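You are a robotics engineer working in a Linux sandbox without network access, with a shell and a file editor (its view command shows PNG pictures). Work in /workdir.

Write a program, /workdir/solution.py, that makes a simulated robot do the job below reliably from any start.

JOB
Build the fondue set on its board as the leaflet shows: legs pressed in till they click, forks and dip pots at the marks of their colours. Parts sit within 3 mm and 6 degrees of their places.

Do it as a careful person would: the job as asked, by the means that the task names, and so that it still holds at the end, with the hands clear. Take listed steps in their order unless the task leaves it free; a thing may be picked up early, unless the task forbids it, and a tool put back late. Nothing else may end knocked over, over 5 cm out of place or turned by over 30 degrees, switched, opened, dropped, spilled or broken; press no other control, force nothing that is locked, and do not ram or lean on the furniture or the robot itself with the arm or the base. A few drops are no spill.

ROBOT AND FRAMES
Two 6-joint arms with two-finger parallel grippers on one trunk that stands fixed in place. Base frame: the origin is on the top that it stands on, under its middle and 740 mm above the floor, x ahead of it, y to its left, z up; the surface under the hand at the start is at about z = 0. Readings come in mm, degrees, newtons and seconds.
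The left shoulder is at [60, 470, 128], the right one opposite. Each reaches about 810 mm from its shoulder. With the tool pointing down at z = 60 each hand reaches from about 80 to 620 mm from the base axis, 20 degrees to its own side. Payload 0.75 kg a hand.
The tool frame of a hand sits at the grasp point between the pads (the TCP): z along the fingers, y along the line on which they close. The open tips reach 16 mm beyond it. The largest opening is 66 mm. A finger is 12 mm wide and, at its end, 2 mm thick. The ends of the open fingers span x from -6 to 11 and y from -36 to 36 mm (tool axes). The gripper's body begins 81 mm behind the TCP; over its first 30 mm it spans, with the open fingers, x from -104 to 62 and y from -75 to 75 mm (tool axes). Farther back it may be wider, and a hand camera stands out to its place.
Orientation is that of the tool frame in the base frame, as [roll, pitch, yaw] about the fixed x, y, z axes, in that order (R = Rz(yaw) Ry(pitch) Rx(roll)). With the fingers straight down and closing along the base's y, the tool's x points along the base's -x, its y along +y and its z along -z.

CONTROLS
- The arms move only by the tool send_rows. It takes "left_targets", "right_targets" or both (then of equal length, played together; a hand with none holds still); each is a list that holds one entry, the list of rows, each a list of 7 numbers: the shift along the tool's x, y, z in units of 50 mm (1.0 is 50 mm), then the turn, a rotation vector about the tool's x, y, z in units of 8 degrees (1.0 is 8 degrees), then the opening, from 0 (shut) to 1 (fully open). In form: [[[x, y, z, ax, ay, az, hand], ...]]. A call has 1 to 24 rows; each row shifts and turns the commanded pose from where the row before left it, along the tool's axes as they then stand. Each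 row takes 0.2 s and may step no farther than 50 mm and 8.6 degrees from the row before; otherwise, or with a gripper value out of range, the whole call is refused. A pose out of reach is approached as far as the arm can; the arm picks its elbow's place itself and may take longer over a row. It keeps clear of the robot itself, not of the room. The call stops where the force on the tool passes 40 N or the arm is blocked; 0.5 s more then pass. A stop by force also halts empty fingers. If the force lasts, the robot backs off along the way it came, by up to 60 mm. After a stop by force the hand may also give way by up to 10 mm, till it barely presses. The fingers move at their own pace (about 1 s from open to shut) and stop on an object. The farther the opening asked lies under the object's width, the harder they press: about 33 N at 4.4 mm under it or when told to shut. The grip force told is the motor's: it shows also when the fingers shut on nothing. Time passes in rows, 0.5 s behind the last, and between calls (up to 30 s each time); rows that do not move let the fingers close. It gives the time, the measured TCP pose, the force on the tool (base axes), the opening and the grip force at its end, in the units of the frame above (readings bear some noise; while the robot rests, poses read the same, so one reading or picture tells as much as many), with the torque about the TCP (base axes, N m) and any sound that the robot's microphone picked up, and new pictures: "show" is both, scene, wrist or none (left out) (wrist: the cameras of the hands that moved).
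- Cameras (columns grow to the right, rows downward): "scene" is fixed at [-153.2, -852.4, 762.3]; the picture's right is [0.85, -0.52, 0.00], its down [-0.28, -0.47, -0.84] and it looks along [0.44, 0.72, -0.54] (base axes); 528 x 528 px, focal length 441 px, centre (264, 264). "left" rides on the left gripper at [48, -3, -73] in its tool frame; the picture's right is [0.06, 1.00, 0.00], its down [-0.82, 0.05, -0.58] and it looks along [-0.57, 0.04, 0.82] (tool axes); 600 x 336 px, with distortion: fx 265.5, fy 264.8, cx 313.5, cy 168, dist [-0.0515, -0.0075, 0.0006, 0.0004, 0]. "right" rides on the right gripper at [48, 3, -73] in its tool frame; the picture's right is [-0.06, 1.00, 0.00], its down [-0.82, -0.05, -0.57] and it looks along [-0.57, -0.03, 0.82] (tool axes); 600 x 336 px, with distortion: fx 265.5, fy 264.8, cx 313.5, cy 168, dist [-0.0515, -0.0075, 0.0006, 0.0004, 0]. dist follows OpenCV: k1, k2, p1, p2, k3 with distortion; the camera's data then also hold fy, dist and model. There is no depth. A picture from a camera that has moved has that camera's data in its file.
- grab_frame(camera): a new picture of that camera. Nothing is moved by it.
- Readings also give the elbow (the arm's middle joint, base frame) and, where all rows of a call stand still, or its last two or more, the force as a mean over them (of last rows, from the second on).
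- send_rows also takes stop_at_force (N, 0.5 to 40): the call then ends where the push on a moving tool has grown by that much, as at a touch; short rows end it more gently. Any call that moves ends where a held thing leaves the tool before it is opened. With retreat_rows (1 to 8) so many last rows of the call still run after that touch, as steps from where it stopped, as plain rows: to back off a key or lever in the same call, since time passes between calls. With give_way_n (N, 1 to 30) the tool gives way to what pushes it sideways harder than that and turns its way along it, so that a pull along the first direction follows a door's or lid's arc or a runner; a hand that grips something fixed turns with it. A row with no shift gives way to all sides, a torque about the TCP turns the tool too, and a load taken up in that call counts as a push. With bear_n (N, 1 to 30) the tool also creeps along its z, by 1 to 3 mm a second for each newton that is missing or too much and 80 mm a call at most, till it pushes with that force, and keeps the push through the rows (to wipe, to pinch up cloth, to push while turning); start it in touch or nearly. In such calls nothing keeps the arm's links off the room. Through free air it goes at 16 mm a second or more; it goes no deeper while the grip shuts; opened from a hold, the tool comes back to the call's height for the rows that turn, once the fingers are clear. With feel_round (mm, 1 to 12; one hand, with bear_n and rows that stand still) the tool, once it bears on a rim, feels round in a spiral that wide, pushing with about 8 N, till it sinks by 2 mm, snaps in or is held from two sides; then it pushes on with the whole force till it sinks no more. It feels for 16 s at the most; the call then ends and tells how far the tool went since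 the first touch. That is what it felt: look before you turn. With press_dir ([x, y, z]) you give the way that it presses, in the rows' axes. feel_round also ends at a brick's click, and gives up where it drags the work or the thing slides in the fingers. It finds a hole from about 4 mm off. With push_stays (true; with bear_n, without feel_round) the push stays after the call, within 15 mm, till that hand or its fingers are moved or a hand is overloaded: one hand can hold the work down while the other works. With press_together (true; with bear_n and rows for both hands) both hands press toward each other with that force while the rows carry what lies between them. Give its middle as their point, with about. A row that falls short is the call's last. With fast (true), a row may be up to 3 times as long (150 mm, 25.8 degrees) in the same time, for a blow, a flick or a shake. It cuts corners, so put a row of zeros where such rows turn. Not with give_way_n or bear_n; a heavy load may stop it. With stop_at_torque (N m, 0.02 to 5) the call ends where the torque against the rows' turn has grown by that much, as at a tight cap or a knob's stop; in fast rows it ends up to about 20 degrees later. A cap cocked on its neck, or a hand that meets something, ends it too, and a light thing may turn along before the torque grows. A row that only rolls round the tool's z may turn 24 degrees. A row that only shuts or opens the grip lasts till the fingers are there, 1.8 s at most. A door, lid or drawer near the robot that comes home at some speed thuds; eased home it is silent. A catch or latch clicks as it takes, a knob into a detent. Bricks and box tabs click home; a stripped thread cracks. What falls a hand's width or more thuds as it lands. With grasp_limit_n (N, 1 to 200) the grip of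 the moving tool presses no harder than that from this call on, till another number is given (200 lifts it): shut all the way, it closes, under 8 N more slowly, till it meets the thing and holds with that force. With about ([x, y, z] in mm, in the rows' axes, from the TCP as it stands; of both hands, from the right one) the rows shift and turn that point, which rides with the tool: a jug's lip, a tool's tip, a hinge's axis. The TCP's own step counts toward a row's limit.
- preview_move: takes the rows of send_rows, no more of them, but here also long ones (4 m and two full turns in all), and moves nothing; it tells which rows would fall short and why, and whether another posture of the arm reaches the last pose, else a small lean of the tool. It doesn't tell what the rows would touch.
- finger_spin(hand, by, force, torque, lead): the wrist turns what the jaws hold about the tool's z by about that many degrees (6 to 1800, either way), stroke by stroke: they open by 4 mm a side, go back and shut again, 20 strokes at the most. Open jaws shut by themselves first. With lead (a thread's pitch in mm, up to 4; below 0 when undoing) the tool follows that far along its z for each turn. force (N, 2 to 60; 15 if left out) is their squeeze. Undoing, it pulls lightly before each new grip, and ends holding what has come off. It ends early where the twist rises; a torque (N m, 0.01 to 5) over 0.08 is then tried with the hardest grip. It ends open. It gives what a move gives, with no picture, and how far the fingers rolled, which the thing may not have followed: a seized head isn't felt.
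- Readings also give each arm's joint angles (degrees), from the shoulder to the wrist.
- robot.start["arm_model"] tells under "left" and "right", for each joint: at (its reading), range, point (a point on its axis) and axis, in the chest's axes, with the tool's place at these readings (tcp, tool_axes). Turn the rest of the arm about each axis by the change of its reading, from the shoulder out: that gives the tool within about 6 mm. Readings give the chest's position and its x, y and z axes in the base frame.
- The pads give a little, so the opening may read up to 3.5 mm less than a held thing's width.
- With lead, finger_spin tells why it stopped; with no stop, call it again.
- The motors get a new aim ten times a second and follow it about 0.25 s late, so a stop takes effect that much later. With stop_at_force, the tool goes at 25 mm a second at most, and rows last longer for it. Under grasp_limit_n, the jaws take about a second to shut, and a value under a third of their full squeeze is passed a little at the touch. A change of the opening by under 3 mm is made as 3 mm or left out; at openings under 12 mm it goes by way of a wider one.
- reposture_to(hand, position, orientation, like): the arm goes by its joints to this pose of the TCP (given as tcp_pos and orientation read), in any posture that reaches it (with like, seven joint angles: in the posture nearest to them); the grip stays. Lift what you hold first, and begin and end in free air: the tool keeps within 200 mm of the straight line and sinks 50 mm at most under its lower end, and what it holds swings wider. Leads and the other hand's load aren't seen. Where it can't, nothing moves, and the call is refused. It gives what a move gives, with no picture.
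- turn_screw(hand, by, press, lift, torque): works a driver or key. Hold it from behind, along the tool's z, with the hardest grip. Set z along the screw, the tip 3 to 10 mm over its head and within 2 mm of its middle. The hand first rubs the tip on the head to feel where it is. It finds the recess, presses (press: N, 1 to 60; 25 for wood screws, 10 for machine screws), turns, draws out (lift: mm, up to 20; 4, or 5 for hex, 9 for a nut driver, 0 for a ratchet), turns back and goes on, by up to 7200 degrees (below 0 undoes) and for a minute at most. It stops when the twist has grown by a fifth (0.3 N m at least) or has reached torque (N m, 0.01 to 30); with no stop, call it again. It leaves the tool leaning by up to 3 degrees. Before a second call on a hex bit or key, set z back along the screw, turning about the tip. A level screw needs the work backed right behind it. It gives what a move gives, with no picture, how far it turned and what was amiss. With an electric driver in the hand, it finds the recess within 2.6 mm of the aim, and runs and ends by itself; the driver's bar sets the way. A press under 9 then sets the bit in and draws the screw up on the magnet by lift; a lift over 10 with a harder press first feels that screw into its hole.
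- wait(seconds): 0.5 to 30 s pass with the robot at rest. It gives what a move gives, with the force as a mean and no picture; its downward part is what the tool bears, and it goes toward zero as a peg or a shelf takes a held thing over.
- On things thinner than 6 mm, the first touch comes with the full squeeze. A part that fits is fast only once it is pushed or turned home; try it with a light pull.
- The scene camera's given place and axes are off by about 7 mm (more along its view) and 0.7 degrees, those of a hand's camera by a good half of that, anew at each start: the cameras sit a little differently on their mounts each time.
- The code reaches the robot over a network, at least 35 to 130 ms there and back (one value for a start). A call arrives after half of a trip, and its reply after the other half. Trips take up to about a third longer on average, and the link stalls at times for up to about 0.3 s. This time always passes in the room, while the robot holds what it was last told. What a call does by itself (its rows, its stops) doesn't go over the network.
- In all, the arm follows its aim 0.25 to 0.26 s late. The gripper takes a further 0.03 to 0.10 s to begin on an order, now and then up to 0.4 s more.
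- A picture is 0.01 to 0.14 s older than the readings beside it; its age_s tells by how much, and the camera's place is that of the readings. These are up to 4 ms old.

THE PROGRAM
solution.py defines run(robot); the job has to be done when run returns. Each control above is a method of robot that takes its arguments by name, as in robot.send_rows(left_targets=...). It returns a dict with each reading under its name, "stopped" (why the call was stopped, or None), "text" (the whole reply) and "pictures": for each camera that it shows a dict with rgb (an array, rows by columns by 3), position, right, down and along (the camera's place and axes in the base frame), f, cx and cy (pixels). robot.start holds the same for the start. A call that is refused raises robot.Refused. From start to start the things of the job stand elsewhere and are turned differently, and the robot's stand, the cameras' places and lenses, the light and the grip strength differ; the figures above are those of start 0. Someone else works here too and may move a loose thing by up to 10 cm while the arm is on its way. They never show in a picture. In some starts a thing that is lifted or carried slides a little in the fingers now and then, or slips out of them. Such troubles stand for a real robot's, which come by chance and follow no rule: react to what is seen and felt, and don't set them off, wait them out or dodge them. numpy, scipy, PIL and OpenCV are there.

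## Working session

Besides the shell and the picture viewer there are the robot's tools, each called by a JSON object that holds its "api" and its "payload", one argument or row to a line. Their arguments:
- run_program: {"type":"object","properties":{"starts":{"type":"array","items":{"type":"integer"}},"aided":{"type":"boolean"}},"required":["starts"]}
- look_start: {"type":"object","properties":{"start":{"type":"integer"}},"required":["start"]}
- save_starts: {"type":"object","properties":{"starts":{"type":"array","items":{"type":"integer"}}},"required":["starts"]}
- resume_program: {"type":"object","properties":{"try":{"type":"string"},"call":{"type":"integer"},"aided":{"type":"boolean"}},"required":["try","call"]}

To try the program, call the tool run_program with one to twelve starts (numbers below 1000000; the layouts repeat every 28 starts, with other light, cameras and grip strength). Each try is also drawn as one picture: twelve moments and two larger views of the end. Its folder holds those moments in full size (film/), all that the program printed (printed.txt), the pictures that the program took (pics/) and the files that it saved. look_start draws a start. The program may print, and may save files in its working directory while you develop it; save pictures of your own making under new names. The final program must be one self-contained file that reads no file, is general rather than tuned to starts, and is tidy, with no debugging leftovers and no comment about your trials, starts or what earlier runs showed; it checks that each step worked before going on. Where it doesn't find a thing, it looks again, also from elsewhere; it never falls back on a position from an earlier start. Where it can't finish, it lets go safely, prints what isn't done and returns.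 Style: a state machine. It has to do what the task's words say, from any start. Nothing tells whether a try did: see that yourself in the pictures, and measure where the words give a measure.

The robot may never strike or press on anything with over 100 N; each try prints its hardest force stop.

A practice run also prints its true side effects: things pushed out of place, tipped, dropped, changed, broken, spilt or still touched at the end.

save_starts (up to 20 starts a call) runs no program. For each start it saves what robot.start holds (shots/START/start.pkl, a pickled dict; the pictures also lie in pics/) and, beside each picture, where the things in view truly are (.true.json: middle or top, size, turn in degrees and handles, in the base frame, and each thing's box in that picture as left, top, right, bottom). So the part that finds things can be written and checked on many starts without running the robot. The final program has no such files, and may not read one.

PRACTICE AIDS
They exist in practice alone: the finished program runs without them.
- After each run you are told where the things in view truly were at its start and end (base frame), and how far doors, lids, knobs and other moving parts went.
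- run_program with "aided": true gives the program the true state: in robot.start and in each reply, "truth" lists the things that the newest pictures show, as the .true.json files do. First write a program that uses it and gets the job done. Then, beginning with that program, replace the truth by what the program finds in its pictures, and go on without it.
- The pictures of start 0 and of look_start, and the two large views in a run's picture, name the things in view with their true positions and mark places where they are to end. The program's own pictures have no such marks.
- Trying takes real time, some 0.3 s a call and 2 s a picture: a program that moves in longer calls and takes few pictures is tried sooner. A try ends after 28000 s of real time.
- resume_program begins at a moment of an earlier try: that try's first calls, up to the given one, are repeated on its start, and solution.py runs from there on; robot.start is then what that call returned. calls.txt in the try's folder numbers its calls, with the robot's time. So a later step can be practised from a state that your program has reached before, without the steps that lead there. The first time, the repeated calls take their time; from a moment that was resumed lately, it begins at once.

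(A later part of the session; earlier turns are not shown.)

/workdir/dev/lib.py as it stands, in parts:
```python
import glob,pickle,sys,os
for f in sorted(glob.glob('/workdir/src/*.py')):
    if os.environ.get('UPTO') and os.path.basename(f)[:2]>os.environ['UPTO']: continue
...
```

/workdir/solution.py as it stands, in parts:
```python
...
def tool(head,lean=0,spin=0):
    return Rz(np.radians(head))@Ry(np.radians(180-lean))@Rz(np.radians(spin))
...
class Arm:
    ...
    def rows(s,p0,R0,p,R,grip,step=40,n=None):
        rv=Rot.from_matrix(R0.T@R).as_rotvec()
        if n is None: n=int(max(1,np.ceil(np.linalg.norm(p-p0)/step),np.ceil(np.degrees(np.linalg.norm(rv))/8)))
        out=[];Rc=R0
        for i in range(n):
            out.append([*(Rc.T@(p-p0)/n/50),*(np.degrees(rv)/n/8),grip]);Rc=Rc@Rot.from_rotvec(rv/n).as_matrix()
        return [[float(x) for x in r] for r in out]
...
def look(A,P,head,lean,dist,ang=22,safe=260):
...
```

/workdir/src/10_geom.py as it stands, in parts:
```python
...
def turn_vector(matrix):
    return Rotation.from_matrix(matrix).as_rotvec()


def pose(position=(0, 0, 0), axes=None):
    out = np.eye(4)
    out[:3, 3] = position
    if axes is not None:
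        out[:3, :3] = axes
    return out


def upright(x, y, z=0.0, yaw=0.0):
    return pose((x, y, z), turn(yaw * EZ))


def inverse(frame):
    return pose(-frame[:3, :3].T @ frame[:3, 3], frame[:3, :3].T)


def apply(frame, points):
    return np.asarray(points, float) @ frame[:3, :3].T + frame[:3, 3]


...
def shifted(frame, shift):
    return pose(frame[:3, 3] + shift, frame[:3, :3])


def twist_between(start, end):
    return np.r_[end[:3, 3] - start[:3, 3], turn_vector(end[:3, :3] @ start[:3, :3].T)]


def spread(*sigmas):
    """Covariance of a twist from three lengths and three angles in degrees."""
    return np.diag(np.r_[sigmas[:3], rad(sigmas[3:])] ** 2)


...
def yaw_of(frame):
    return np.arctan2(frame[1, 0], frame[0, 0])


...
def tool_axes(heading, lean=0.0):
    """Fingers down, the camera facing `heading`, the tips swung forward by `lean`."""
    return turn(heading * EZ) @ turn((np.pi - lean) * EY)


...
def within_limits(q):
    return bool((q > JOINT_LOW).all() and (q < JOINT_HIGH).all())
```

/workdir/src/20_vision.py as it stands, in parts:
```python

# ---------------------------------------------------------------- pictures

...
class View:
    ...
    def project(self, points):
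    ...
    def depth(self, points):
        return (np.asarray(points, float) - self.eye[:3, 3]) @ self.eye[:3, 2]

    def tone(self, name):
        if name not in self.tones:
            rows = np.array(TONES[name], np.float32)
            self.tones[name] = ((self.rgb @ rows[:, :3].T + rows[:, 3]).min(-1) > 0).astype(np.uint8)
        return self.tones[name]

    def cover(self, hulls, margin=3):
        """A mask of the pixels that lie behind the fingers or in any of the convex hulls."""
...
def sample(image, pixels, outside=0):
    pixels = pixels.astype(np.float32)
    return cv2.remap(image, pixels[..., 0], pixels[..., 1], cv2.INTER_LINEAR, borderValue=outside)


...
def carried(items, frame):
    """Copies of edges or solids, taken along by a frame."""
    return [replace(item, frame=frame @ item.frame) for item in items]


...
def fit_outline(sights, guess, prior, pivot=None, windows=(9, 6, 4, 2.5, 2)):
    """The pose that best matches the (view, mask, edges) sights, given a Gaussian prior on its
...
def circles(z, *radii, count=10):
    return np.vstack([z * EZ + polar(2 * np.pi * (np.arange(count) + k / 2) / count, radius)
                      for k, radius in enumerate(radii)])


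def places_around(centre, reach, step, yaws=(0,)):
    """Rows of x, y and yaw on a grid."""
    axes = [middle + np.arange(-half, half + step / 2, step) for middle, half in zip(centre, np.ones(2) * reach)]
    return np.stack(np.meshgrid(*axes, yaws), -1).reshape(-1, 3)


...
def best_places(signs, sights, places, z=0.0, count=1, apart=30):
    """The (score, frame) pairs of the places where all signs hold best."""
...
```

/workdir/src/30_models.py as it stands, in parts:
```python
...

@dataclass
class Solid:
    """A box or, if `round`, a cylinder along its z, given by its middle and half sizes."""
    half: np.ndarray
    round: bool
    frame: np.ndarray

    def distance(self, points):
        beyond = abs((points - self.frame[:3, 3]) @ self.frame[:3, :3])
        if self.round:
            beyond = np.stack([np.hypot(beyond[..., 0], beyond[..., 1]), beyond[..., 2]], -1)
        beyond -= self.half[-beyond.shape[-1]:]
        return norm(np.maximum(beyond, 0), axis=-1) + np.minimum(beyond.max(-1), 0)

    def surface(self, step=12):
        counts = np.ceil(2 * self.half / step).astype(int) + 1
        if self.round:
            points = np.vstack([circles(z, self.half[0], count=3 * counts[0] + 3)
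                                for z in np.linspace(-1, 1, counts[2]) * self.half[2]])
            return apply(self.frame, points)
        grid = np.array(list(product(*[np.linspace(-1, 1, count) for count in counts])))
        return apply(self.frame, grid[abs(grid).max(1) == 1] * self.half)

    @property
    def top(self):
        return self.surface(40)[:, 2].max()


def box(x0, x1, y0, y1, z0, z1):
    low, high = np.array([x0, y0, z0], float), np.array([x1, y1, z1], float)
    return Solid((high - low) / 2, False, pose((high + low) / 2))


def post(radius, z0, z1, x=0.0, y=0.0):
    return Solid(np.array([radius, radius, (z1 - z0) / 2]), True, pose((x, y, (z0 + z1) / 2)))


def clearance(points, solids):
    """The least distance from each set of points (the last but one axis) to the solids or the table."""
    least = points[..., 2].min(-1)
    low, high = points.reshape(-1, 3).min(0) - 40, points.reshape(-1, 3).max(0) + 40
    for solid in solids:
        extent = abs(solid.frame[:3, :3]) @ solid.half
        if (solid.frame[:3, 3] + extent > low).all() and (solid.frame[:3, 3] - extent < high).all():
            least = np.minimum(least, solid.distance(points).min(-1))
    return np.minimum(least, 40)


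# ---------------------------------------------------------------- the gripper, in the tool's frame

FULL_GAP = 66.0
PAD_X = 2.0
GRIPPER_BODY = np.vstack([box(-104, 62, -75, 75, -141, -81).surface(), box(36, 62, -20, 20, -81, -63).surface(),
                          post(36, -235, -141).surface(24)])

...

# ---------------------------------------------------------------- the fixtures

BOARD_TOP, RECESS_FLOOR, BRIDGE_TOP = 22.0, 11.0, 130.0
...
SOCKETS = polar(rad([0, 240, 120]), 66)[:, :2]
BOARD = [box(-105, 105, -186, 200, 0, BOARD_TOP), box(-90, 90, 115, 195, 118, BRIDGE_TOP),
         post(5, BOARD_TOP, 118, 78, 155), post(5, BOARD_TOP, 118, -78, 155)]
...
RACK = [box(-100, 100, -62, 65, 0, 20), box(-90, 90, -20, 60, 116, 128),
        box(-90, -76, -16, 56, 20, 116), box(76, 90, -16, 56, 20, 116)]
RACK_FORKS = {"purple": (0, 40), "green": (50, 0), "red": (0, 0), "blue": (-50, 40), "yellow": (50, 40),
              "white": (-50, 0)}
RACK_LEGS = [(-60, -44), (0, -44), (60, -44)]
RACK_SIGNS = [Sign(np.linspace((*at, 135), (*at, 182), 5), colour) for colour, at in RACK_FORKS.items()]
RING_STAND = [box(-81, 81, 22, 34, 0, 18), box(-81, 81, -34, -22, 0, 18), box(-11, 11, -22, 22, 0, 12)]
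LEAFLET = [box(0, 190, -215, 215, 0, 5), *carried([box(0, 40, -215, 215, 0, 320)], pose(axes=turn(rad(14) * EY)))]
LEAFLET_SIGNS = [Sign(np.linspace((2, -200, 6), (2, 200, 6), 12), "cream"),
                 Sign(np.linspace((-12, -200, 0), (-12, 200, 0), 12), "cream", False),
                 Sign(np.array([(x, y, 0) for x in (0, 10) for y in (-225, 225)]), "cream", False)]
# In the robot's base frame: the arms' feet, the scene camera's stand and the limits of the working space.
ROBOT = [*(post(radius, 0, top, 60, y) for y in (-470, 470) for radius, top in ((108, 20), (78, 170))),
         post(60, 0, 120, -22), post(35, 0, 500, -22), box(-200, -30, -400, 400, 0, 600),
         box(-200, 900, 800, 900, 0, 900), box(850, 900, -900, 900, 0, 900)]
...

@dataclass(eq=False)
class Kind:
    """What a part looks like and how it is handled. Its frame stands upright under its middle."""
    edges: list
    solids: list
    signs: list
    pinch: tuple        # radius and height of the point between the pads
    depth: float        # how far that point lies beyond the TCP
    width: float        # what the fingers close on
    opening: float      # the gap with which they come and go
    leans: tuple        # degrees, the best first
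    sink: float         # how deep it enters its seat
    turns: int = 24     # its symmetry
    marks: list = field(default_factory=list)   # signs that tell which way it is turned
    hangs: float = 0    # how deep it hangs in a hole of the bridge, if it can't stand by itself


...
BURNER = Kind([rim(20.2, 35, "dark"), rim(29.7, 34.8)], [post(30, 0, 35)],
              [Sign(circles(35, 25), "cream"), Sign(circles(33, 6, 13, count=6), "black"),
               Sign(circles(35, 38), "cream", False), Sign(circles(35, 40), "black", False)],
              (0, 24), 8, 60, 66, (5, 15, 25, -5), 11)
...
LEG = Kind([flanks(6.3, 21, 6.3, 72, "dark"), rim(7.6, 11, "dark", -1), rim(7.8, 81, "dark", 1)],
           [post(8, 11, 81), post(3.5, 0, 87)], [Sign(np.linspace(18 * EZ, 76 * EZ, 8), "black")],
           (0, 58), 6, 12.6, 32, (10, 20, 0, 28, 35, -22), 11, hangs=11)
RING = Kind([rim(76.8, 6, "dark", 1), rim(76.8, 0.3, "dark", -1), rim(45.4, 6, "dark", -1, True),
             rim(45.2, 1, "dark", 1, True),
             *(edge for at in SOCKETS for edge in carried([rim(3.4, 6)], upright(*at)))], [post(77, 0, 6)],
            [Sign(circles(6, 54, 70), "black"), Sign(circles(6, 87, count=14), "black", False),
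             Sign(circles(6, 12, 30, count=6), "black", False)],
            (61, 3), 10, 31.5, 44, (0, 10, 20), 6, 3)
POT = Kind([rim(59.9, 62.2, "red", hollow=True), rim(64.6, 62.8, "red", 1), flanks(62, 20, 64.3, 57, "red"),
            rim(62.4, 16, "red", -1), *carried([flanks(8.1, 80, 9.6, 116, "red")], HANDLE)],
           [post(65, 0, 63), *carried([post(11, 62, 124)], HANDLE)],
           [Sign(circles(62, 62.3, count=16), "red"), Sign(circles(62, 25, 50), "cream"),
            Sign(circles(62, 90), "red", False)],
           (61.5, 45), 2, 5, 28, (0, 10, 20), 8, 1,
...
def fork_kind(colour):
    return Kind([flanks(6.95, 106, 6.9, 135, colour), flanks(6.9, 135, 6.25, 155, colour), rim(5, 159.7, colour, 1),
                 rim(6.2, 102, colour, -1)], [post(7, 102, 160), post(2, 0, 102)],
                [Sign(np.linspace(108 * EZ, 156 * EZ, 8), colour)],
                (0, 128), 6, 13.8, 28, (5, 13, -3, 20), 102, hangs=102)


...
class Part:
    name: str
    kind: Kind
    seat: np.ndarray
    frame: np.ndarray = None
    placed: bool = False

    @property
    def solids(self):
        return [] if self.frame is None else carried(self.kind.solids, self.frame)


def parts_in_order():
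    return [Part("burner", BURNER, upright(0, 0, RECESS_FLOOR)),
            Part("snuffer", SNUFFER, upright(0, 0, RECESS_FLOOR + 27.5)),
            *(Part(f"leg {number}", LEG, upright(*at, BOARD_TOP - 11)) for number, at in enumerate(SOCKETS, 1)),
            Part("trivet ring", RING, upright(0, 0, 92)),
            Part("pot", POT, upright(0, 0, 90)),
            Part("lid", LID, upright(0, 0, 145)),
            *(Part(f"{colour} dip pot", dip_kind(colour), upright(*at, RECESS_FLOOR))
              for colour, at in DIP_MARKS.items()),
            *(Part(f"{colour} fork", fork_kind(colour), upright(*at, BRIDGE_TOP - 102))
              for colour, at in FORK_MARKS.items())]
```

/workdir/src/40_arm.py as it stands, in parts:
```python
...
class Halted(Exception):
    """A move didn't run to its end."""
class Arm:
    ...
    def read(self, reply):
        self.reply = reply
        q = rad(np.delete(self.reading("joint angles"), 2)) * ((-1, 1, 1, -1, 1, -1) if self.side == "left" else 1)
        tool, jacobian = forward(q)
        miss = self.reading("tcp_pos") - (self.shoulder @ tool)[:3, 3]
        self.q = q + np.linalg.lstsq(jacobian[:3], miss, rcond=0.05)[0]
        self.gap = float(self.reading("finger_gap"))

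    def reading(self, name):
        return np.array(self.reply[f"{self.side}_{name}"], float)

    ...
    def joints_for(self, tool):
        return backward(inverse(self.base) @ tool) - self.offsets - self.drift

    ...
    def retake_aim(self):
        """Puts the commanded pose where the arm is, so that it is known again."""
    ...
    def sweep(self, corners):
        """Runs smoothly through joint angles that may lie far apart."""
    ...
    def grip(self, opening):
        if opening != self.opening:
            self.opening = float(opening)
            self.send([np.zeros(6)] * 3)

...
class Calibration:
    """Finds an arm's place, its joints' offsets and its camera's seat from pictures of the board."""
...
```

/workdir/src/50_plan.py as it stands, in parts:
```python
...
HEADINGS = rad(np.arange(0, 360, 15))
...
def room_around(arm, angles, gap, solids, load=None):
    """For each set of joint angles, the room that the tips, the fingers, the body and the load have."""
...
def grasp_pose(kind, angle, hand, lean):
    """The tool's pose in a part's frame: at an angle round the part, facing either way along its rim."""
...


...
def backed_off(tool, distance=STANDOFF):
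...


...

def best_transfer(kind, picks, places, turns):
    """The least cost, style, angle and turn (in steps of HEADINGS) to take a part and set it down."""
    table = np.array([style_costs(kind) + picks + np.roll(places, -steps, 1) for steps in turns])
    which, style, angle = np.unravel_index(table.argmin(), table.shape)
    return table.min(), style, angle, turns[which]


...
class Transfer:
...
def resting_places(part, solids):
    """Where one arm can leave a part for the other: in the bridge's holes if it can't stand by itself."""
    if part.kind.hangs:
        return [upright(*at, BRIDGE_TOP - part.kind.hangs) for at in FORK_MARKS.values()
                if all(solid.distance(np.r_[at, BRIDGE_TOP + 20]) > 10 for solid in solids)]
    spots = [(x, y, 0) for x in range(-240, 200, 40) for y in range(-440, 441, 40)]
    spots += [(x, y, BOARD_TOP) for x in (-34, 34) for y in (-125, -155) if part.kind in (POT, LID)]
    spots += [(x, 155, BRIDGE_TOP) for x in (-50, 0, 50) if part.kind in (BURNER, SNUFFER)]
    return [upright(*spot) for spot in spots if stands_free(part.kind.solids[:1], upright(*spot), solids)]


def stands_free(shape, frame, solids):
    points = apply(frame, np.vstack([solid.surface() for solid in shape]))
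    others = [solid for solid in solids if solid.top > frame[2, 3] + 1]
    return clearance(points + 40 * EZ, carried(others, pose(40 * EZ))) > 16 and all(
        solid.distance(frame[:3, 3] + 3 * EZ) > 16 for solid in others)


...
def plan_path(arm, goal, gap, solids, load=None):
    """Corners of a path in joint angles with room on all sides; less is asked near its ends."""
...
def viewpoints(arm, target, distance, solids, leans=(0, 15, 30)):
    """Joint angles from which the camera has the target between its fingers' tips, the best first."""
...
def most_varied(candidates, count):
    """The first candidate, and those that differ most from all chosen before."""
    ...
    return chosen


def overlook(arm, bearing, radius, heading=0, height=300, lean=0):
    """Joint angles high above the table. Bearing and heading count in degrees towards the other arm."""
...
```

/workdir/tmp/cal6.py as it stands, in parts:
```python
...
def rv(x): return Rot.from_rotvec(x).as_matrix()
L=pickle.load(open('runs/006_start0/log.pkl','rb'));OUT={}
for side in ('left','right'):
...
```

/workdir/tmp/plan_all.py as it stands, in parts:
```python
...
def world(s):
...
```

```bash
cd /workdir; python3 - <<'E'
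s=open('/workdir/src/30_models.py').read()
a=s.index('    def distance(self, points):');b=s.index('    def surface(')
s=s[:a]+'''    def distance(self, points):
        """From points given as three rows of coordinates; zero inside."""
        x, y, z = abs(self.frame[:3, :3].T @ (np.reshape(points, (3, -1)) - self.frame[:3, 3:]))
        x, y = (np.sqrt(x * x + y * y), 0) if self.round else (x, y)
        return np.sqrt(sum(np.maximum(value - half, 0) ** 2 for value, half in zip((x, y, z), self.half)))

'''+s[b:]
a=s.index('    @property\n    def top');b=s.index('def box(')
s=s[:a]+'''    @property
    def extent(self):
        return abs(self.frame[:3, :3]) @ self.half

    @property
    def top(self):
        return self.frame[2, 3] + self.extent[2]


'''+s[b:]
a=s.index('def clearance(');b=s.index('# ---------------------------------------------------------------- the gripper')
s=s[:a]+'''def clearance(clouds, solids):
    """The least distance, up to 30 mm, from each cloud of points to the solids or the table."""
    clouds = np.ascontiguousarray(clouds.transpose(2, 0, 1))
    low, high = clouds.min(2).T, clouds.max(2).T
    least = np.minimum(low[:, 2], 30)
    for solid in solids:
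        middle, extent = solid.frame[:3, 3], solid.extent
        near = np.maximum(middle - extent - high, low - middle - extent).max(1) < least
        if near.any():
            least[near] = np.minimum(least[near], solid.distance(clouds[:, near]).reshape(near.sum(), -1).min(1))
    return least


'''+s[b:]
s=s.replace('''GRIPPER_BODY = np.vstack([box(-104, 62, -75, 75, -141, -81).surface(), box(36, 62, -20, 20, -81, -63).surface(),
                          post(36, -235, -141).surface(24)])''','''GRIPPER_BODY = np.vstack([box(-104, 62, -75, 75, -131, -81).surface(17), box(36, 62, -20, 20, -75, -63).surface(14),
                          post(36, -235, -141).surface(32)])''')
open('/workdir/src/30_models.py','w').write(s)
s=open('/workdir/src/50_plan.py').read()
s=s.replace('''    return clearance(points + 40 * EZ, carried(others, pose(40 * EZ))) > 16 and all(
        solid.distance(frame[:3, 3] + 3 * EZ) > 16 for solid in others)''','''    return all(solid.distance(np.vstack([points, frame[:3, 3]]).T).min() > 16 for solid in others)''')
s=s.replace('solid.distance(np.r_[at, BRIDGE_TOP + 20]) > 10','solid.distance((*at, BRIDGE_TOP + 20)) > 10')
open('/workdir/src/50_plan.py','w').write(s)
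E
cat > tmp/t.py <<'E'
from plan_all import *
arms,P,fix=world(1);p=P[2];a=arms[0];so=fix+[x for q in P[2:] if q is not p for x in q.solids]
for lean in (20,28,35,-22):
  for ang in HEADINGS:
    T=p.frame@grasp_pose(LEG,ang,1,lean);q=a.joints_for(T)
    r=[room_around(a,[a.joints_for(t)],32,so)[0] for t in (T,backed_off(T),shifted(T,25*EZ))]
    if r[0].min()>0: print(lean,round(deg(ang+np.pi/2+yaw_of(p.frame))),deg(q).round(),*r)
E
python3 tmp/t.py; export OMP_NUM_THREADS=1 OPENBLAS_NUM_THREADS=1; time python3 tmp/plan_all.py 1
```

```text
35 97 [   7.  -24.  153.   42.   59. -115.] [19.95 17.37  3.54] [30.   30.   12.78] [19.95 16.75 12.81]
1 [316. 138.] 9 s bur L5:2 | snr L5:2 | le1 XXX | le2 L35:4(s6) | le3 L35:5(s3) | trg L0:0 | pot R0:6@[-34,-155,22]L0:0 | lid R35:2 | blt R5:1 | yet R5:3 | grt R5:1 | puk L13:1 | whk L5:0 | blk L5:0 | grk L5:0 | yek L5:0 | rek L5:0
real	0m9.432s
user	0m8.674s
sys	0m0.326s
```

```bash
cd /workdir; sed -i 's/((108, 20), (78, 170))/((108, 15), (76, 85), (60, 160))/; s/(0, 58), 6, 12.6, 32, (10, 20, 0, 28, 35, -22)/(0, 62), 6, 12.6, 32, (10, 20, 0, 30, 36)/' src/30_models.py; export OMP_NUM_THREADS=1 OPENBLAS_NUM_THREADS=1; (python3 tmp/plan_all.py $(seq 0 2 27) > tmp/p0.txt &  python3 tmp/plan_all.py $(seq 1 2 27) > tmp/p1.txt; wait); sort -n tmp/p0.txt tmp/p1.txt | python3 -c "
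import sys,re
for l in sys.stdin:
    h,r=l.split(' s ',1);print(h,' | '.join(x for x in r.strip().split(' | ') if not re.fullmatch(r'\S+ [LR]-?\d+:[0-5]',x)))"
```

```text
0 [328.  67.] 9 le1 L36:4(s2) | le2 L36:4(s4) | le3 L36:4(s7)
1 [316. 138.] 11 le1 L36:7(s7) | le2 L36:3(s6) | le3 L36:4(s5) | pot R0:6@[-34,-155,22]L0:0
2 [332. 149.] 17 bur L-5:7(s16)(NOPATH) | snr XXX | le1 L36:4(s8) | le2 L36:4(s6) | le3 L36:4(s8) | pot R0:6@[-34,-155,22]L0:0 | lid R5:6@[-200,-80,0]L5:0
3 [295.  67.] 13 bur L-5:8(s1)(s1) | snr XXX | le1 L36:4(s6) | le2 L36:4(s5) | le3 L36:4(s7)
4 [ 324. -136.] 14 bur L5:8@[-50,155,130]R5:2 | snr L5:8@[-50,155,130]R5:2 | le1 L36:10@[0,135,119](s2)R10:0 | le2 L36:4(NOPATH) | le3 L36:10@[0,135,119](s1)R10:0 | trg XXX | puk L5:8@[-50,175,28]R20:1(s6)
5 [312. 152.] 17 snr XXX | le1 L36:4(s2) | le2 L36:4(s5) | le3 L36:4(s7) | pot R0:6@[-200,-200,0]L0:0 | lid R5:6@[-200,-40,0]L5:0
6 [ 311. -158.] 18 bur L5:8@[-50,155,130]R5:2 | snr L5:8@[-50,155,130]R5:2 | le1 L36:10@[0,135,119](s2)R10:0 | le2 L36:10@[0,135,119](s1)R10:0 | le3 L36:10@[0,135,119](s1)R10:0 | yet R-5:9(s0)(s1) | puk L5:7@[-50,175,28]R20:1
7 [ 297. -141.] 14 bur L5:8@[-50,155,130]R5:2 | snr XXX | le1 L36:10@[0,135,119](s2)R10:0 | le2 L36:4(s4) | le3 L36:10@[0,135,119](s1)R10:0 | trg L20:1(s12) | grt R25:8 | puk L20:1(s0)
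8 [336. 138.] 12 bur XXX | le1 L36:4(s7) | le2 L36:3(s7) | le3 L36:4(s8) | pot R0:6@[34,-155,22]L0:0 | lid R5:6@[-200,-40,0]L5:0
9 [301. -57.] 7 bur XXX | snr L-5:6 | le1 L36:4(s2) | le2 L36:5(s5) | le3 XXX | puk L5:0(s0)
10 [305. -70.] 10 le1 L36:4(s2) | le2 L36:3(s5) | le3 L36:5(s5) | puk L5:0(s0)
11 [294. 142.] 11 bur XXX | le1 L36:4(s8) | le2 L36:4(s8) | le3 L36:5(s7) | pot R0:6@[34,-155,22]L0:0 | yet R25:6
12 [330. -26.] 13 bur XXX | snr L25:12@[-200,80,0]L5:2 | le1 L36:4(s6) | le2 L36:4(s4) | le3 L36:4(s5) | puk L5:0(s0)
13 [302. -56.] 8 snr XXX | le1 L36:4(s7) | le2 L36:4(s6) | le3 L36:4(s7)
14 [270. 195.] 17 bur XXX | snr L-5:7(s9)(s19) | le1 L36:7(s8) | le2 L36:4(s6) | le3 L36:5(s5) | pot R0:6@[34,-155,22]L0:0 | lid R5:7@[160,-280,0]L25:1
15 [309. 151.] 13 bur XXX | le1 L36:4(s5) | le2 L36:4(s5) | le3 L36:4(s7) | pot R0:6@[-200,-80,0]L0:0 | lid R5:6@[-200,-40,0]L5:0
16 [324. -57.] 10 bur XXX | le1 L36:4(s8)(s7) | le2 L36:3(s5) | le3 L36:4(s6) | puk L5:0(s1)
17 [292. -61.] 10 le1 L36:4(s2) | le2 L36:4(s4) | le3 L36:4(s5) | puk L5:0(s0)
18 [297. -38.] 13 bur XXX | snr XXX | le1 L36:4(s1) | le2 L36:3(s5) | le3 L36:4(s6) | yet R-5:9(s1) | puk L5:0(s0)
19 [316. 137.] 11 bur XXX | le1 L36:4(s3) | le2 L36:4(s5) | le3 L36:4(s7) | pot R0:6@[-240,0,0]L0:0
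20 [320. -16.] 11 bur XXX | le1 L36:4(s4) | le2 L36:4(s5) | le3 L36:4(s7)
21 [ 286. -210.] 18 bur XXX | snr L15:9@[-50,155,130]R5:2 | le1 L36:10@[50,175,119](s2)R10:0 | le2 L36:10@[50,175,119](s1)R10:0 | le3 L36:10@[50,175,119](s1)R10:0 | puk L13:7@[-50,175,28](s7)R5:0 | whk L13:7@[-50,175,28]R5:0 | blk L13:7@[-50,175,28]R5:0 | grk L13:7@[-50,175,28](s0)R13:1
22 [299. 128.] 14 snr L-5:7(s8)(s15) | le1 L36:4(s5) | le2 L36:4(s6) | le3 L36:4(s7) | puk L5:1(s0)
23 [327.  59.] 9 bur XXX | snr XXX | le1 L36:4(s7) | le2 L36:4(s5) | le3 L36:4(s7)
24 [329. 151.] 13 bur XXX | le1 L36:4(s7) | le2 L36:3(s6) | le3 L36:4(s8) | pot R0:6@[34,-155,22]L0:0 | lid R5:6@[-200,-40,0](s1)L5:0 | yet L-5:6
25 [311. 136.] 12 le1 L30:7(s9)(NOPATH) | le2 XXX | le3 L36:5(s6) | pot R0:6@[-34,-155,22]L0:0 | yet L-5:6
26 [319. 155.] 12 bur XXX | snr XXX | le1 XXX | le2 L36:9(s6) | le3 L36:4(s6) | pot R0:6@[-34,-155,22]L0:0 | lid R5:6@[-200,-40,0]L5:0
27 [314. -32.] 10 snr XXX | le1 L36:4(s2) | le2 L36:4(s5) | le3 L36:4(s7) | puk L5:0(s0)
```

```bash
cd /workdir; cat > src/60_scene.py <<'E'


# ---------------------------------------------------------------- what stands where

STANDING = spread(6, 6, 0.7, 0.7, 0.7, 5)
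TABLE_PLACES = places_around((0, 0), (372, 900), 6)


class Scene:
    """The fixtures and the parts, as far as they have been seen."""

    def __init__(self):
        self.parts = parts_in_order()
        self.fixtures = list(BOARD)

    def solids(self, without=None):
        return self.fixtures + [solid for part in self.parts if part is not without for solid in part.solids]

    def mask(self, view, frame, kind, without):
        """Hides what may stand between the camera and a part at this frame."""
        middle, eye = apply(frame, kind.pinch[1] * EZ), view.eye[:3, 3]
        rays = np.linspace(middle, eye, 30)[1:].T
        reach = kind.solids[0].half[0] + 25
        before = [solid for solid in self.solids(without) if solid.distance(rays).min() < reach
                  and solid.top > apply(frame, kind.shows_from * EZ)[2] + 2
                  and solid.distance(eye) < norm(middle - eye)]
        return view.cover([solid.surface(20) for solid in before], 2)

    def fit(self, part, views, guess, prior=STANDING, pivot=None, windows=(12, 9, 6, 4, 2.5, 2)):
        sights = [(view, self.mask(view, guess, part.kind, part), part.kind.edges) for view in views]
        fit = fit_outline(sights, guess, prior, pivot, windows)
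        trace("fit", None, part=part.name, views=views, masks=[s[1] for s in sights], guess=guess, fit=fit)  #D
        return fit

    def sights(self, views):
        hulls = [solid.surface(40) for solid in self.fixtures if solid not in self.around]
        return [(view, view.cover(hulls, 0)) for view in views]

    def search(self, part, views, places, z=0.0):
        """The frame of the part if the views show it upright at one of the places."""
        kind, sights = part.kind, self.sights(views)
        for solid in self.solids(part):
            if solid.top > z + 1 and solid.frame[2, 3] - solid.extent[2] < z + 30:
                places = places[solid.distance(np.c_[places[:, :2], 0 * places[:, 2] + solid.frame[2, 3]].T) > 10]
        found = []
        for score, frame in best_places(kind.signs, sights, places, z, count=3):
            near = sorted((view for view, mask in sights if shows(view, mask, frame[:3, 3] + 20 * EZ)),
                          key=lambda view: norm(view.eye[:3, 3] - frame[:3, 3]))[:3]
            if score > 0.5 and near:
                fit = self.turned_fit(part, near, self.fit(part, near, frame).frame)
                trace("cand", None, part=part.name, score=score, fit=fit)  #D
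                if fit.matched > 25 and fit.share > 0.45:
                    found.append((score * fit.share, fit.frame))
        return max(found, key=lambda entry: entry[0])[1] if found else None

    def turned_fit(self, part, views, frame):
        """Fits a part whose middle is known, after finding which way it is turned."""
        if part.kind is POT:
            places = places_around(frame[:2, 3], 0, 1, rad(np.arange(0, 360, 3)))
            frame = best_places(POT.marks, [(view, view.hidden) for view in views], places, frame[2, 3])[0][1]
        elif part.kind is RING:
            frames = [upright(*frame[:3, 3], yaw) for yaw in rad(np.arange(-60, 60, 2))]
            frame = max(frames, key=lambda frame: sum(hole_contrast(view, frame) for view in views))
        else:
            frame = upright(*frame[:3, 3])
        return self.fit(part, views, frame, windows=(5, 4, 2.5, 2))

    def find_fixtures(self, views):
        """Adds the leaflet and the rack with its legs and forks, once the views show them."""
        sights = self.sights(views)
        if self.leaflet is None:
            places = places_around((250, 50), (130, 250), 10, rad(np.arange(-36, 37, 3)))
            score, frame = best_places(LEAFLET_SIGNS, sights, places)[0]
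            trace("leaflet", None, score=score, frame=frame)  #D
            if score > 0.7:
                self.leaflet = frame
                self.fixtures += carried(LEAFLET, frame)
        if self.rack is None:
            places = places_around((0, 560), (240, 320), 8, rad(np.arange(-72, 73, 6)))
            score, frame = best_places(RACK_SIGNS, sights, places)[0]
            stock = [part for part in self.parts if part.kind.hangs]
            edges = [edge for part in stock if part.kind is not LEG for edge in carried(part.kind.edges, part.stored)]
            near = [(view, mask, edges) for view, mask in sights if shows(view, mask, frame[:3, 3] + 150 * EZ)]
            if score > 0.55 and near:
                fit = fit_outline(near, frame, spread(6, 6, 1, 0.3, 0.3, 4))
                trace("rack", None, score=score, fit=fit)  #D
                if fit.share > 0.35:
                    self.rack = fit.frame
                    self.fixtures += carried(RACK, self.rack)
                    for part in stock:
                        part.frame = self.rack @ part.stored

    def find_all(self, views):
        """Looks for whatever is still missing. Tells whether all has been found."""
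        self.find_fixtures(views)
        for part in sorted(self.parts, key=lambda part: part.kind is BURNER):
            if part.frame is None and not part.kind.hangs:
                part.frame = self.search(part, views, TABLE_PLACES, 18.0 * (part.kind is RING))
                if part.kind is RING and part.frame is not None:
                    self.fixtures += carried(RING_STAND, upright(*part.frame[:2, 3], 0, yaw_of(part.frame)))
        return self.leaflet is not None and all(part.frame is not None for part in self.parts)


def shows(view, mask, point):
    return view.depth(point) > 40 and sample(mask, view.project(point[None, None]), 1)[0, 0] == 0


def hole_contrast(view, frame):
    """How much the ring's three holes, as expected at this frame, differ from the band round them."""
    holes = np.c_[SOCKETS, np.full(3, 6.0)][:, None]
    inner, outer = (view.project(apply(frame, holes + circles(0, radius, count=8))) for radius in (1.8, 6.5))
    contrast = norm(sample(view.rgb, inner) - np.median(sample(view.rgb, outer), 1)[:, None], axis=-1).mean(1)
    return np.minimum(contrast, 30) @ (sample(view.hidden, outer, 1).max(1) == 0)
E
python3 - <<'E'
s=open('/workdir/src/60_scene.py').read()
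s=s.replace('''        self.fixtures = list(BOARD)
''','''        self.fixtures, self.surroundings = list(BOARD), []
        self.leaflet = self.rack = None
''').replace('''        return self.fixtures + [solid for part in self.parts if part is not without for solid in part.solids]
''','''        return self.fixtures + [solid for part in self.parts if part is not without for solid in part.solids]

    def obstacles(self, without=None):
        return self.solids(without) + self.surroundings
''').replace('''        hulls = [solid.surface(40) for solid in self.fixtures if solid not in self.around]
        return [(view, view.cover(hulls, 0)) for view in views]''','''        return [(view, view.cover([BOARD[1].surface(40)], 0)) for view in views]''').replace('for solid in self.solids(part):\n            if solid.top > z + 1','for solid in self.obstacles(part):\n            if solid.top > z + 1')
open('/workdir/src/60_scene.py','w').write(s)
s=open('/workdir/src/30_models.py').read()
s=s.replace('@dataclass\nclass Solid','@dataclass(eq=False)\nclass Solid')
s=s.replace('''    hangs: float = 0 ''','''    shows_from: float = 8   # the height at which its edges begin
    hangs: float = 0 ''').replace('11, hangs=11)','11, shows_from=11, hangs=11)').replace('102, hangs=102)','102, shows_from=102, hangs=102)')
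s=s.replace('''    seat: np.ndarray
    frame''','''    seat: np.ndarray
    stored: np.ndarray = None   # its place in the rack
    frame''')
s=s.replace('''*(Part(f"leg {number}", LEG, upright(*at, BOARD_TOP - 11)) for number, at in enumerate(SOCKETS, 1)),''','''*(Part(f"leg {k + 1}", LEG, upright(*SOCKETS[k], BOARD_TOP - 11), upright(*RACK_LEGS[k], 9))
              for k in range(3)),''').replace('upright(*at, BRIDGE_TOP - 102))','upright(*at, BRIDGE_TOP - 102),\n                   upright(*RACK_FORKS[colour], 26))')
s=s.replace('RACK_LEGS = [(-60, -44), (0, -44), (60, -44)]','RACK_LEGS = [(60, -44), (0, -44), (-60, -44)]')
open('/workdir/src/30_models.py','w').write(s)
s=open('/workdir/src/20_vision.py').read()
s=s.replace('''            self.tones[name] = ((self.rgb @ rows[:, :3].T + rows[:, 3]).min(-1) > 0).astype(np.uint8)
        return self.tones[name]''','''            plain = ((self.rgb @ rows[:, :3].T + rows[:, 3]).min(-1) > 0).astype(np.uint8)
            self.tones[name] = cv2.dilate(plain, np.ones((3, 3), np.uint8))
        return self.tones[name]''')
open('/workdir/src/20_vision.py','w').write(s)
E
cat > src/70_job.py <<'E'


# ---------------------------------------------------------------- the job

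class State(Enum):
    CALIBRATE = auto()
    SURVEY = auto()
    FINISH = auto()


class Job:
    def __init__(self, robot):
        self.robot = robot
        self.arms = [Arm(robot, "left"), Arm(robot, "right")]
        self.scene = Scene()
        self.views = []

    def run(self, state=State.CALIBRATE):
        while state is not None:
            trace("state", None, state=state, job=self)  #D
            state = getattr(self, state.name.lower())()

    def travel(self, arm, goal, without=None, load=None):
        corners = plan_path(arm, goal, max(arm.gap, arm.opening), self.scene.obstacles(without), load)
        if corners is None:
            raise Halted("no free way")
        arm.sweep(corners)

    def calibrate(self):
        for arm in sorted(self.arms, key=lambda arm: -abs(arm.q[0])):
            arm.retake_aim()
            arm.sweep([overlook(arm, 0, 230)])
        for arm in self.arms:
            calibration = Calibration(arm)
            for bearing, radius, heading in ((25, 260, 55), (50, 330, 25), (15, 300, 85), (0, 260, 80), (60, 380, 10)):
                arm.sweep([overlook(arm, bearing, radius, heading)])
                if calibration.add() and len(calibration.sightings) > 1:
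                    break
            if not calibration.sightings:
                print(f"The {arm.side} arm's camera didn't find the board.")
                return State.FINISH
            around = carried(ROBOT, arm.base @ inverse(arm.shoulder)) + BOARD + [box(-400, 400, -900, 900, 0, 180), box(130, 400, -900, 900, 0, 300)]
            target = np.array([0, 90, 70] if arm.side == "left" else [0, -90, 20])
            candidates = [q for distance in (280, 340, 400) for q in viewpoints(arm, target, distance, around, (0, 12, -12, 25))]
            for q in sorted(most_varied(candidates, 6), key=lambda q: q[5]):
                arm.sweep(plan_path(arm, q, FULL_GAP, around) or [arm.q])
                calibration.add()
            self.views += calibration.finish()
            arm.sweep(plan_path(arm, overlook(arm, 20, 230), FULL_GAP, around) or [arm.q])
        left, right = (arm.base @ inverse(arm.shoulder) for arm in self.arms)
        across = self.arms[0].base[:3, 3] - self.arms[1].base[:3, 3]
        middle = (self.arms[0].base[:3, 3] + self.arms[1].base[:3, 3]) / 2
        self.scene.surroundings = carried(ROBOT, upright(*middle[:2], 0, np.arctan2(-across[0], across[1])) @ upright(-60, 0))
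        return State.SURVEY

    def survey(self):
        rounds = [[(75, 250, 0), (40, 300, 0), (5, 300, 0), (-30, 260, 0)],
                  [(-25, 380, 10), (5, 400, 0), (35, 400, -30), (65, 380, 25)],
                  [(80, 180, 10), (30, 180, 0), (-30, 180, -30), (-10, 400, 70)]]
        for stations in rounds:
            for arm in self.arms:
                for station in stations:
                    arm.sweep([overlook(arm, *station)])
                    self.views.append(arm.look())
                arm.sweep([overlook(arm, 0, 230)])
            if self.scene.find_all(self.views):
                break
        return State.FINISH

    def finish(self):
        return None


def run(robot):
    Job(robot).run()
E
cat > dev/trace.py <<'E'


# ---- dev only
import pickle as _pk, time as _tm, base64 as _b64, copy as _cp
_LOG = []; _CALLS = [0]; _T = [0.0]; _VIEWS = {}; _TXT = open('trace.txt', 'w')
np.set_printoptions(precision=2, suppress=True, linewidth=250)
def _vid(v):
    if id(v) not in _VIEWS: _VIEWS[id(v)] = (len(_VIEWS), v)
    return _VIEWS[id(v)][0]
def _s(x):
    if isinstance(x, Fit): return f'[{x.frame[:3,3]} r{deg(turn_vector(x.frame[:3,:3]))} m{x.matched} s{x.share:.2f}]'
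    if isinstance(x, np.ndarray) and x.shape == (4, 4): return f'[{x[:3,3]} r{deg(turn_vector(x[:3,:3]))}]'
    if isinstance(x, float): return f'{x:.2f}'
    return str(x)
def _snap(job):
    d = {k: v for k, v in vars(job).items() if k not in ('robot', 'arms', 'scene', 'views', 'part', 'transfer', 'view')}
    d['arms'] = [{k: v for k, v in vars(a).items() if k not in ('robot', 'reply')} for a in job.arms]
    d['parts'] = [{k: v for k, v in vars(p).items() if k not in ('kind', 'seat', 'stored')} for p in job.scene.parts]
    d['scene'] = {k: ([vars(s) for s in v[4 * (k == 'fixtures'):]] if k in ('fixtures', 'surroundings') else v) for k, v in vars(job.scene).items() if k != 'parts'}
    if getattr(job, 'part', None): d['part'] = job.scene.parts.index(job.part)
    if getattr(job, 'transfer', None): d['transfer'] = dict(vars(job.transfer), arm=job.arms.index(job.transfer.arm))
    return _pk.dumps(d)
def _restore(job, blob):
    d = _pk.loads(blob)
    for a, e in zip(job.arms, d.pop('arms')): vars(a).update(e)
    for p, e in zip(job.scene.parts, d.pop('parts')): vars(p).update(e)
    sc = d.pop('scene'); sc['fixtures'] = list(BOARD) + [Solid(**s) for s in sc['fixtures']]; sc['surroundings'] = [Solid(**s) for s in sc['surroundings']]; vars(job.scene).update(sc)
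    if 'part' in d: d['part'] = job.scene.parts[d['part']]
    if 'transfer' in d: d['transfer'] = Transfer(**dict(d['transfer'], arm=job.arms[d['transfer']['arm']]))
    vars(job).update(d)
def trace(name, arm, **k):
    e = dict(name=name, call=_CALLS[0], t=_T[0], side=arm and arm.side); txt = None
    if arm is not None: e.update(q=arm.q.copy(), aim=arm.aim.copy(), tool=arm.tool, gap=arm.gap, way=arm.way.copy(), drift=arm.drift.copy(), mount=arm.mount)
    if name == 'state':
        job = k.pop('job'); e['snap'] = _snap(job); k['state'] = k['state'].name; txt = f"===== {k['state']} {getattr(getattr(job, 'part', None), 'name', '')} cpu {_tm.process_time():.0f}"; e['part'] = getattr(getattr(job, 'part', None), 'name', '')
    if name == 'send':
        r = arm.reply; extra = [l for l in r['text'].split('\n') if not l.startswith(('left', 'right', 'chest', 't:'))]; e['force'] = arm.reading('force'); e['text'] = extra
        txt = f"send {k} {r['stopped']} {extra} tcp {arm.tool[:3,3]} F {e['force']} gap {arm.gap}" if extra or r['stopped'] or k['options'] or norm(e['force']) > 25 else ''
    if name == 'follow': txt = f"  follow {arm.tool[:3,3]} dq {deg(k['at']-arm.q)} way {''.join('-+'[w] if m else '.' for w, m in zip(arm.way, k['moved']))} F {arm.reading('force')}"
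    if name == 'look':
        v = k['view']; e['pic'] = {a: b for a, b in arm.reply['pictures'][arm.side].items()}; e['gains'] = v.gains; e['truth'] = arm.reply.get('truth')
        e['pic']['rgb'] = cv2.imencode('.png', e['pic']['rgb'])[1]
    if name == 'calib': txt = f"calib {k['x'][:3]} {deg(k['x'][3:11])} {k['x'][11:14]} {deg(k['x'][14:])} rms {np.sqrt(np.mean(k['res'][17:]**2)):.2f}"
    if name == 'correct': txt = f"correct v{_vid(k['view'])} m{k['fit'].matched} s{k['fit'].share:.2f} {twist_between(k['tool'], inverse(k['fit'].frame) @ k['tool']) * np.r_[1,1,1,57.3,57.3,57.3]} drift {deg(arm.drift)}"
    if name == 'settled': txt = f"settled {k['miss'][:3]} {deg(k['miss'][3:])} tries {k['tries']}"
    if 'view' in k: e['eye'] = k['view'].eye; k['view'] = _vid(k['view'])
    if 'views' in k: e['eyes'] = [v.eye for v in k['views']]; k['views'] = [_vid(v) for v in k['views']]
    if 'masks' in k: e['masks'] = [np.packbits(m) for m in k.pop('masks')]
    if txt is None: txt = name + ' ' + ' '.join(f'{a}={_s(b)}' for a, b in k.items())
    if txt: _TXT.write(f"{_CALLS[0]} {_T[0]:.0f} {(e['side'] or ' ')[0]} {txt}\n"); _TXT.flush()
    e.update({a: (vars(b) if isinstance(b, Fit) else b) for a, b in k.items()}); _LOG.append(_cp.deepcopy(e))
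class _Robot:
    def __init__(s, r): s.r = r; s.start = r.start; s.Refused = r.Refused
    def __getattr__(s, n):
        def f(**k):
            _CALLS[0] += 1; r = getattr(s.r, n)(**k); _T[0] = r.get('t', _T[0]); return r
        return f
_run = run
def run(robot):
    try:
        r = _Robot(robot)
        if 'RESUME' in globals():
            job = Job.__new__(Job); st = dict(robot.start); r.start = dict(st, pictures=RESUME[3]); Job.__init__(job, r); _restore(job, _b64.b64decode(RESUME[1])); _CALLS[0] = RESUME[2]
            if 'experiment' in globals(): experiment(job)
            else: job.run(State[RESUME[0]])
        elif 'experiment' in globals(): experiment(Job(r))
        else: _run(r)
    except Exception:
        import traceback; _TXT.write(traceback.format_exc()); print(traceback.format_exc()[-900:])
    finally:
        _pk.dump(_LOG, open('log.pkl', 'wb')); _TXT.flush()
E
cat > dev/build.py <<'E'
"""build.py final | dev [extra.py] [resume RUNDIR CALL [STATE]]"""
import sys,glob,re,pickle,base64
src=''.join(open(f).read() for f in sorted(glob.glob('/workdir/src/*.py')));a=sys.argv[1:]
if a[0]=='final': src=''.join(l for l in src.splitlines(True) if not l.rstrip().endswith('#D'))
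else:
    src+=open('/workdir/dev/trace.py').read()
    for x in a[1:]:
        if x.endswith('.py'): src+='\n'+open(x).read()
    if 'resume' in a:
        i=a.index('resume');L=pickle.load(open(a[i+1]+'/log.pkl','rb'));c=int(a[i+2])
        es=[e for e in L if e['name']=='state' and e['call']==c and (len(a)<=i+3 or e['state']==a[i+3])];e=es[0]
        pic={s:dict(position=[0,0,0],right=[1,0,0],down=[0,1,0],along=[0,0,1]) for s in ('left','right')}
        src+=f"\nRESUME=({e['state']!r},{base64.b64encode(e['snap']).decode()!r},{c},{pic})\n";print('resume at',e['state'],e['part'],c)
compile(src,'solution.py','exec');open('/workdir/solution.py','w').write(src);print(len(src.splitlines()),'lines')
E
cat > dev/x1.py <<'E'
def experiment(job):
    job.run()
    L, R = job.arms
    # photograph the right gripper with the left camera
    for g in (66, 20):
        R.sweep([overlook(R, 65, 400, 25 if g > 30 else -65, 230, 0)]); R.grip(g); trace('pose', R)
        c = R.tool @ np.array([0, 0, -90, 1.])
        axes = tool_axes(rad(-75), rad(55)); sight = L.mount[:3, 3] + 300 * np.array([-np.sin(rad(21)), 0, np.cos(rad(21))])
        q = L.joints_for(pose(c[:3] - axes @ sight, axes)); print(deg(q))
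        if within_limits(q): L.sweep([q]); L.look()
E
python3 dev/build.py dev dev/x1.py
```

```text
1340 lines
```

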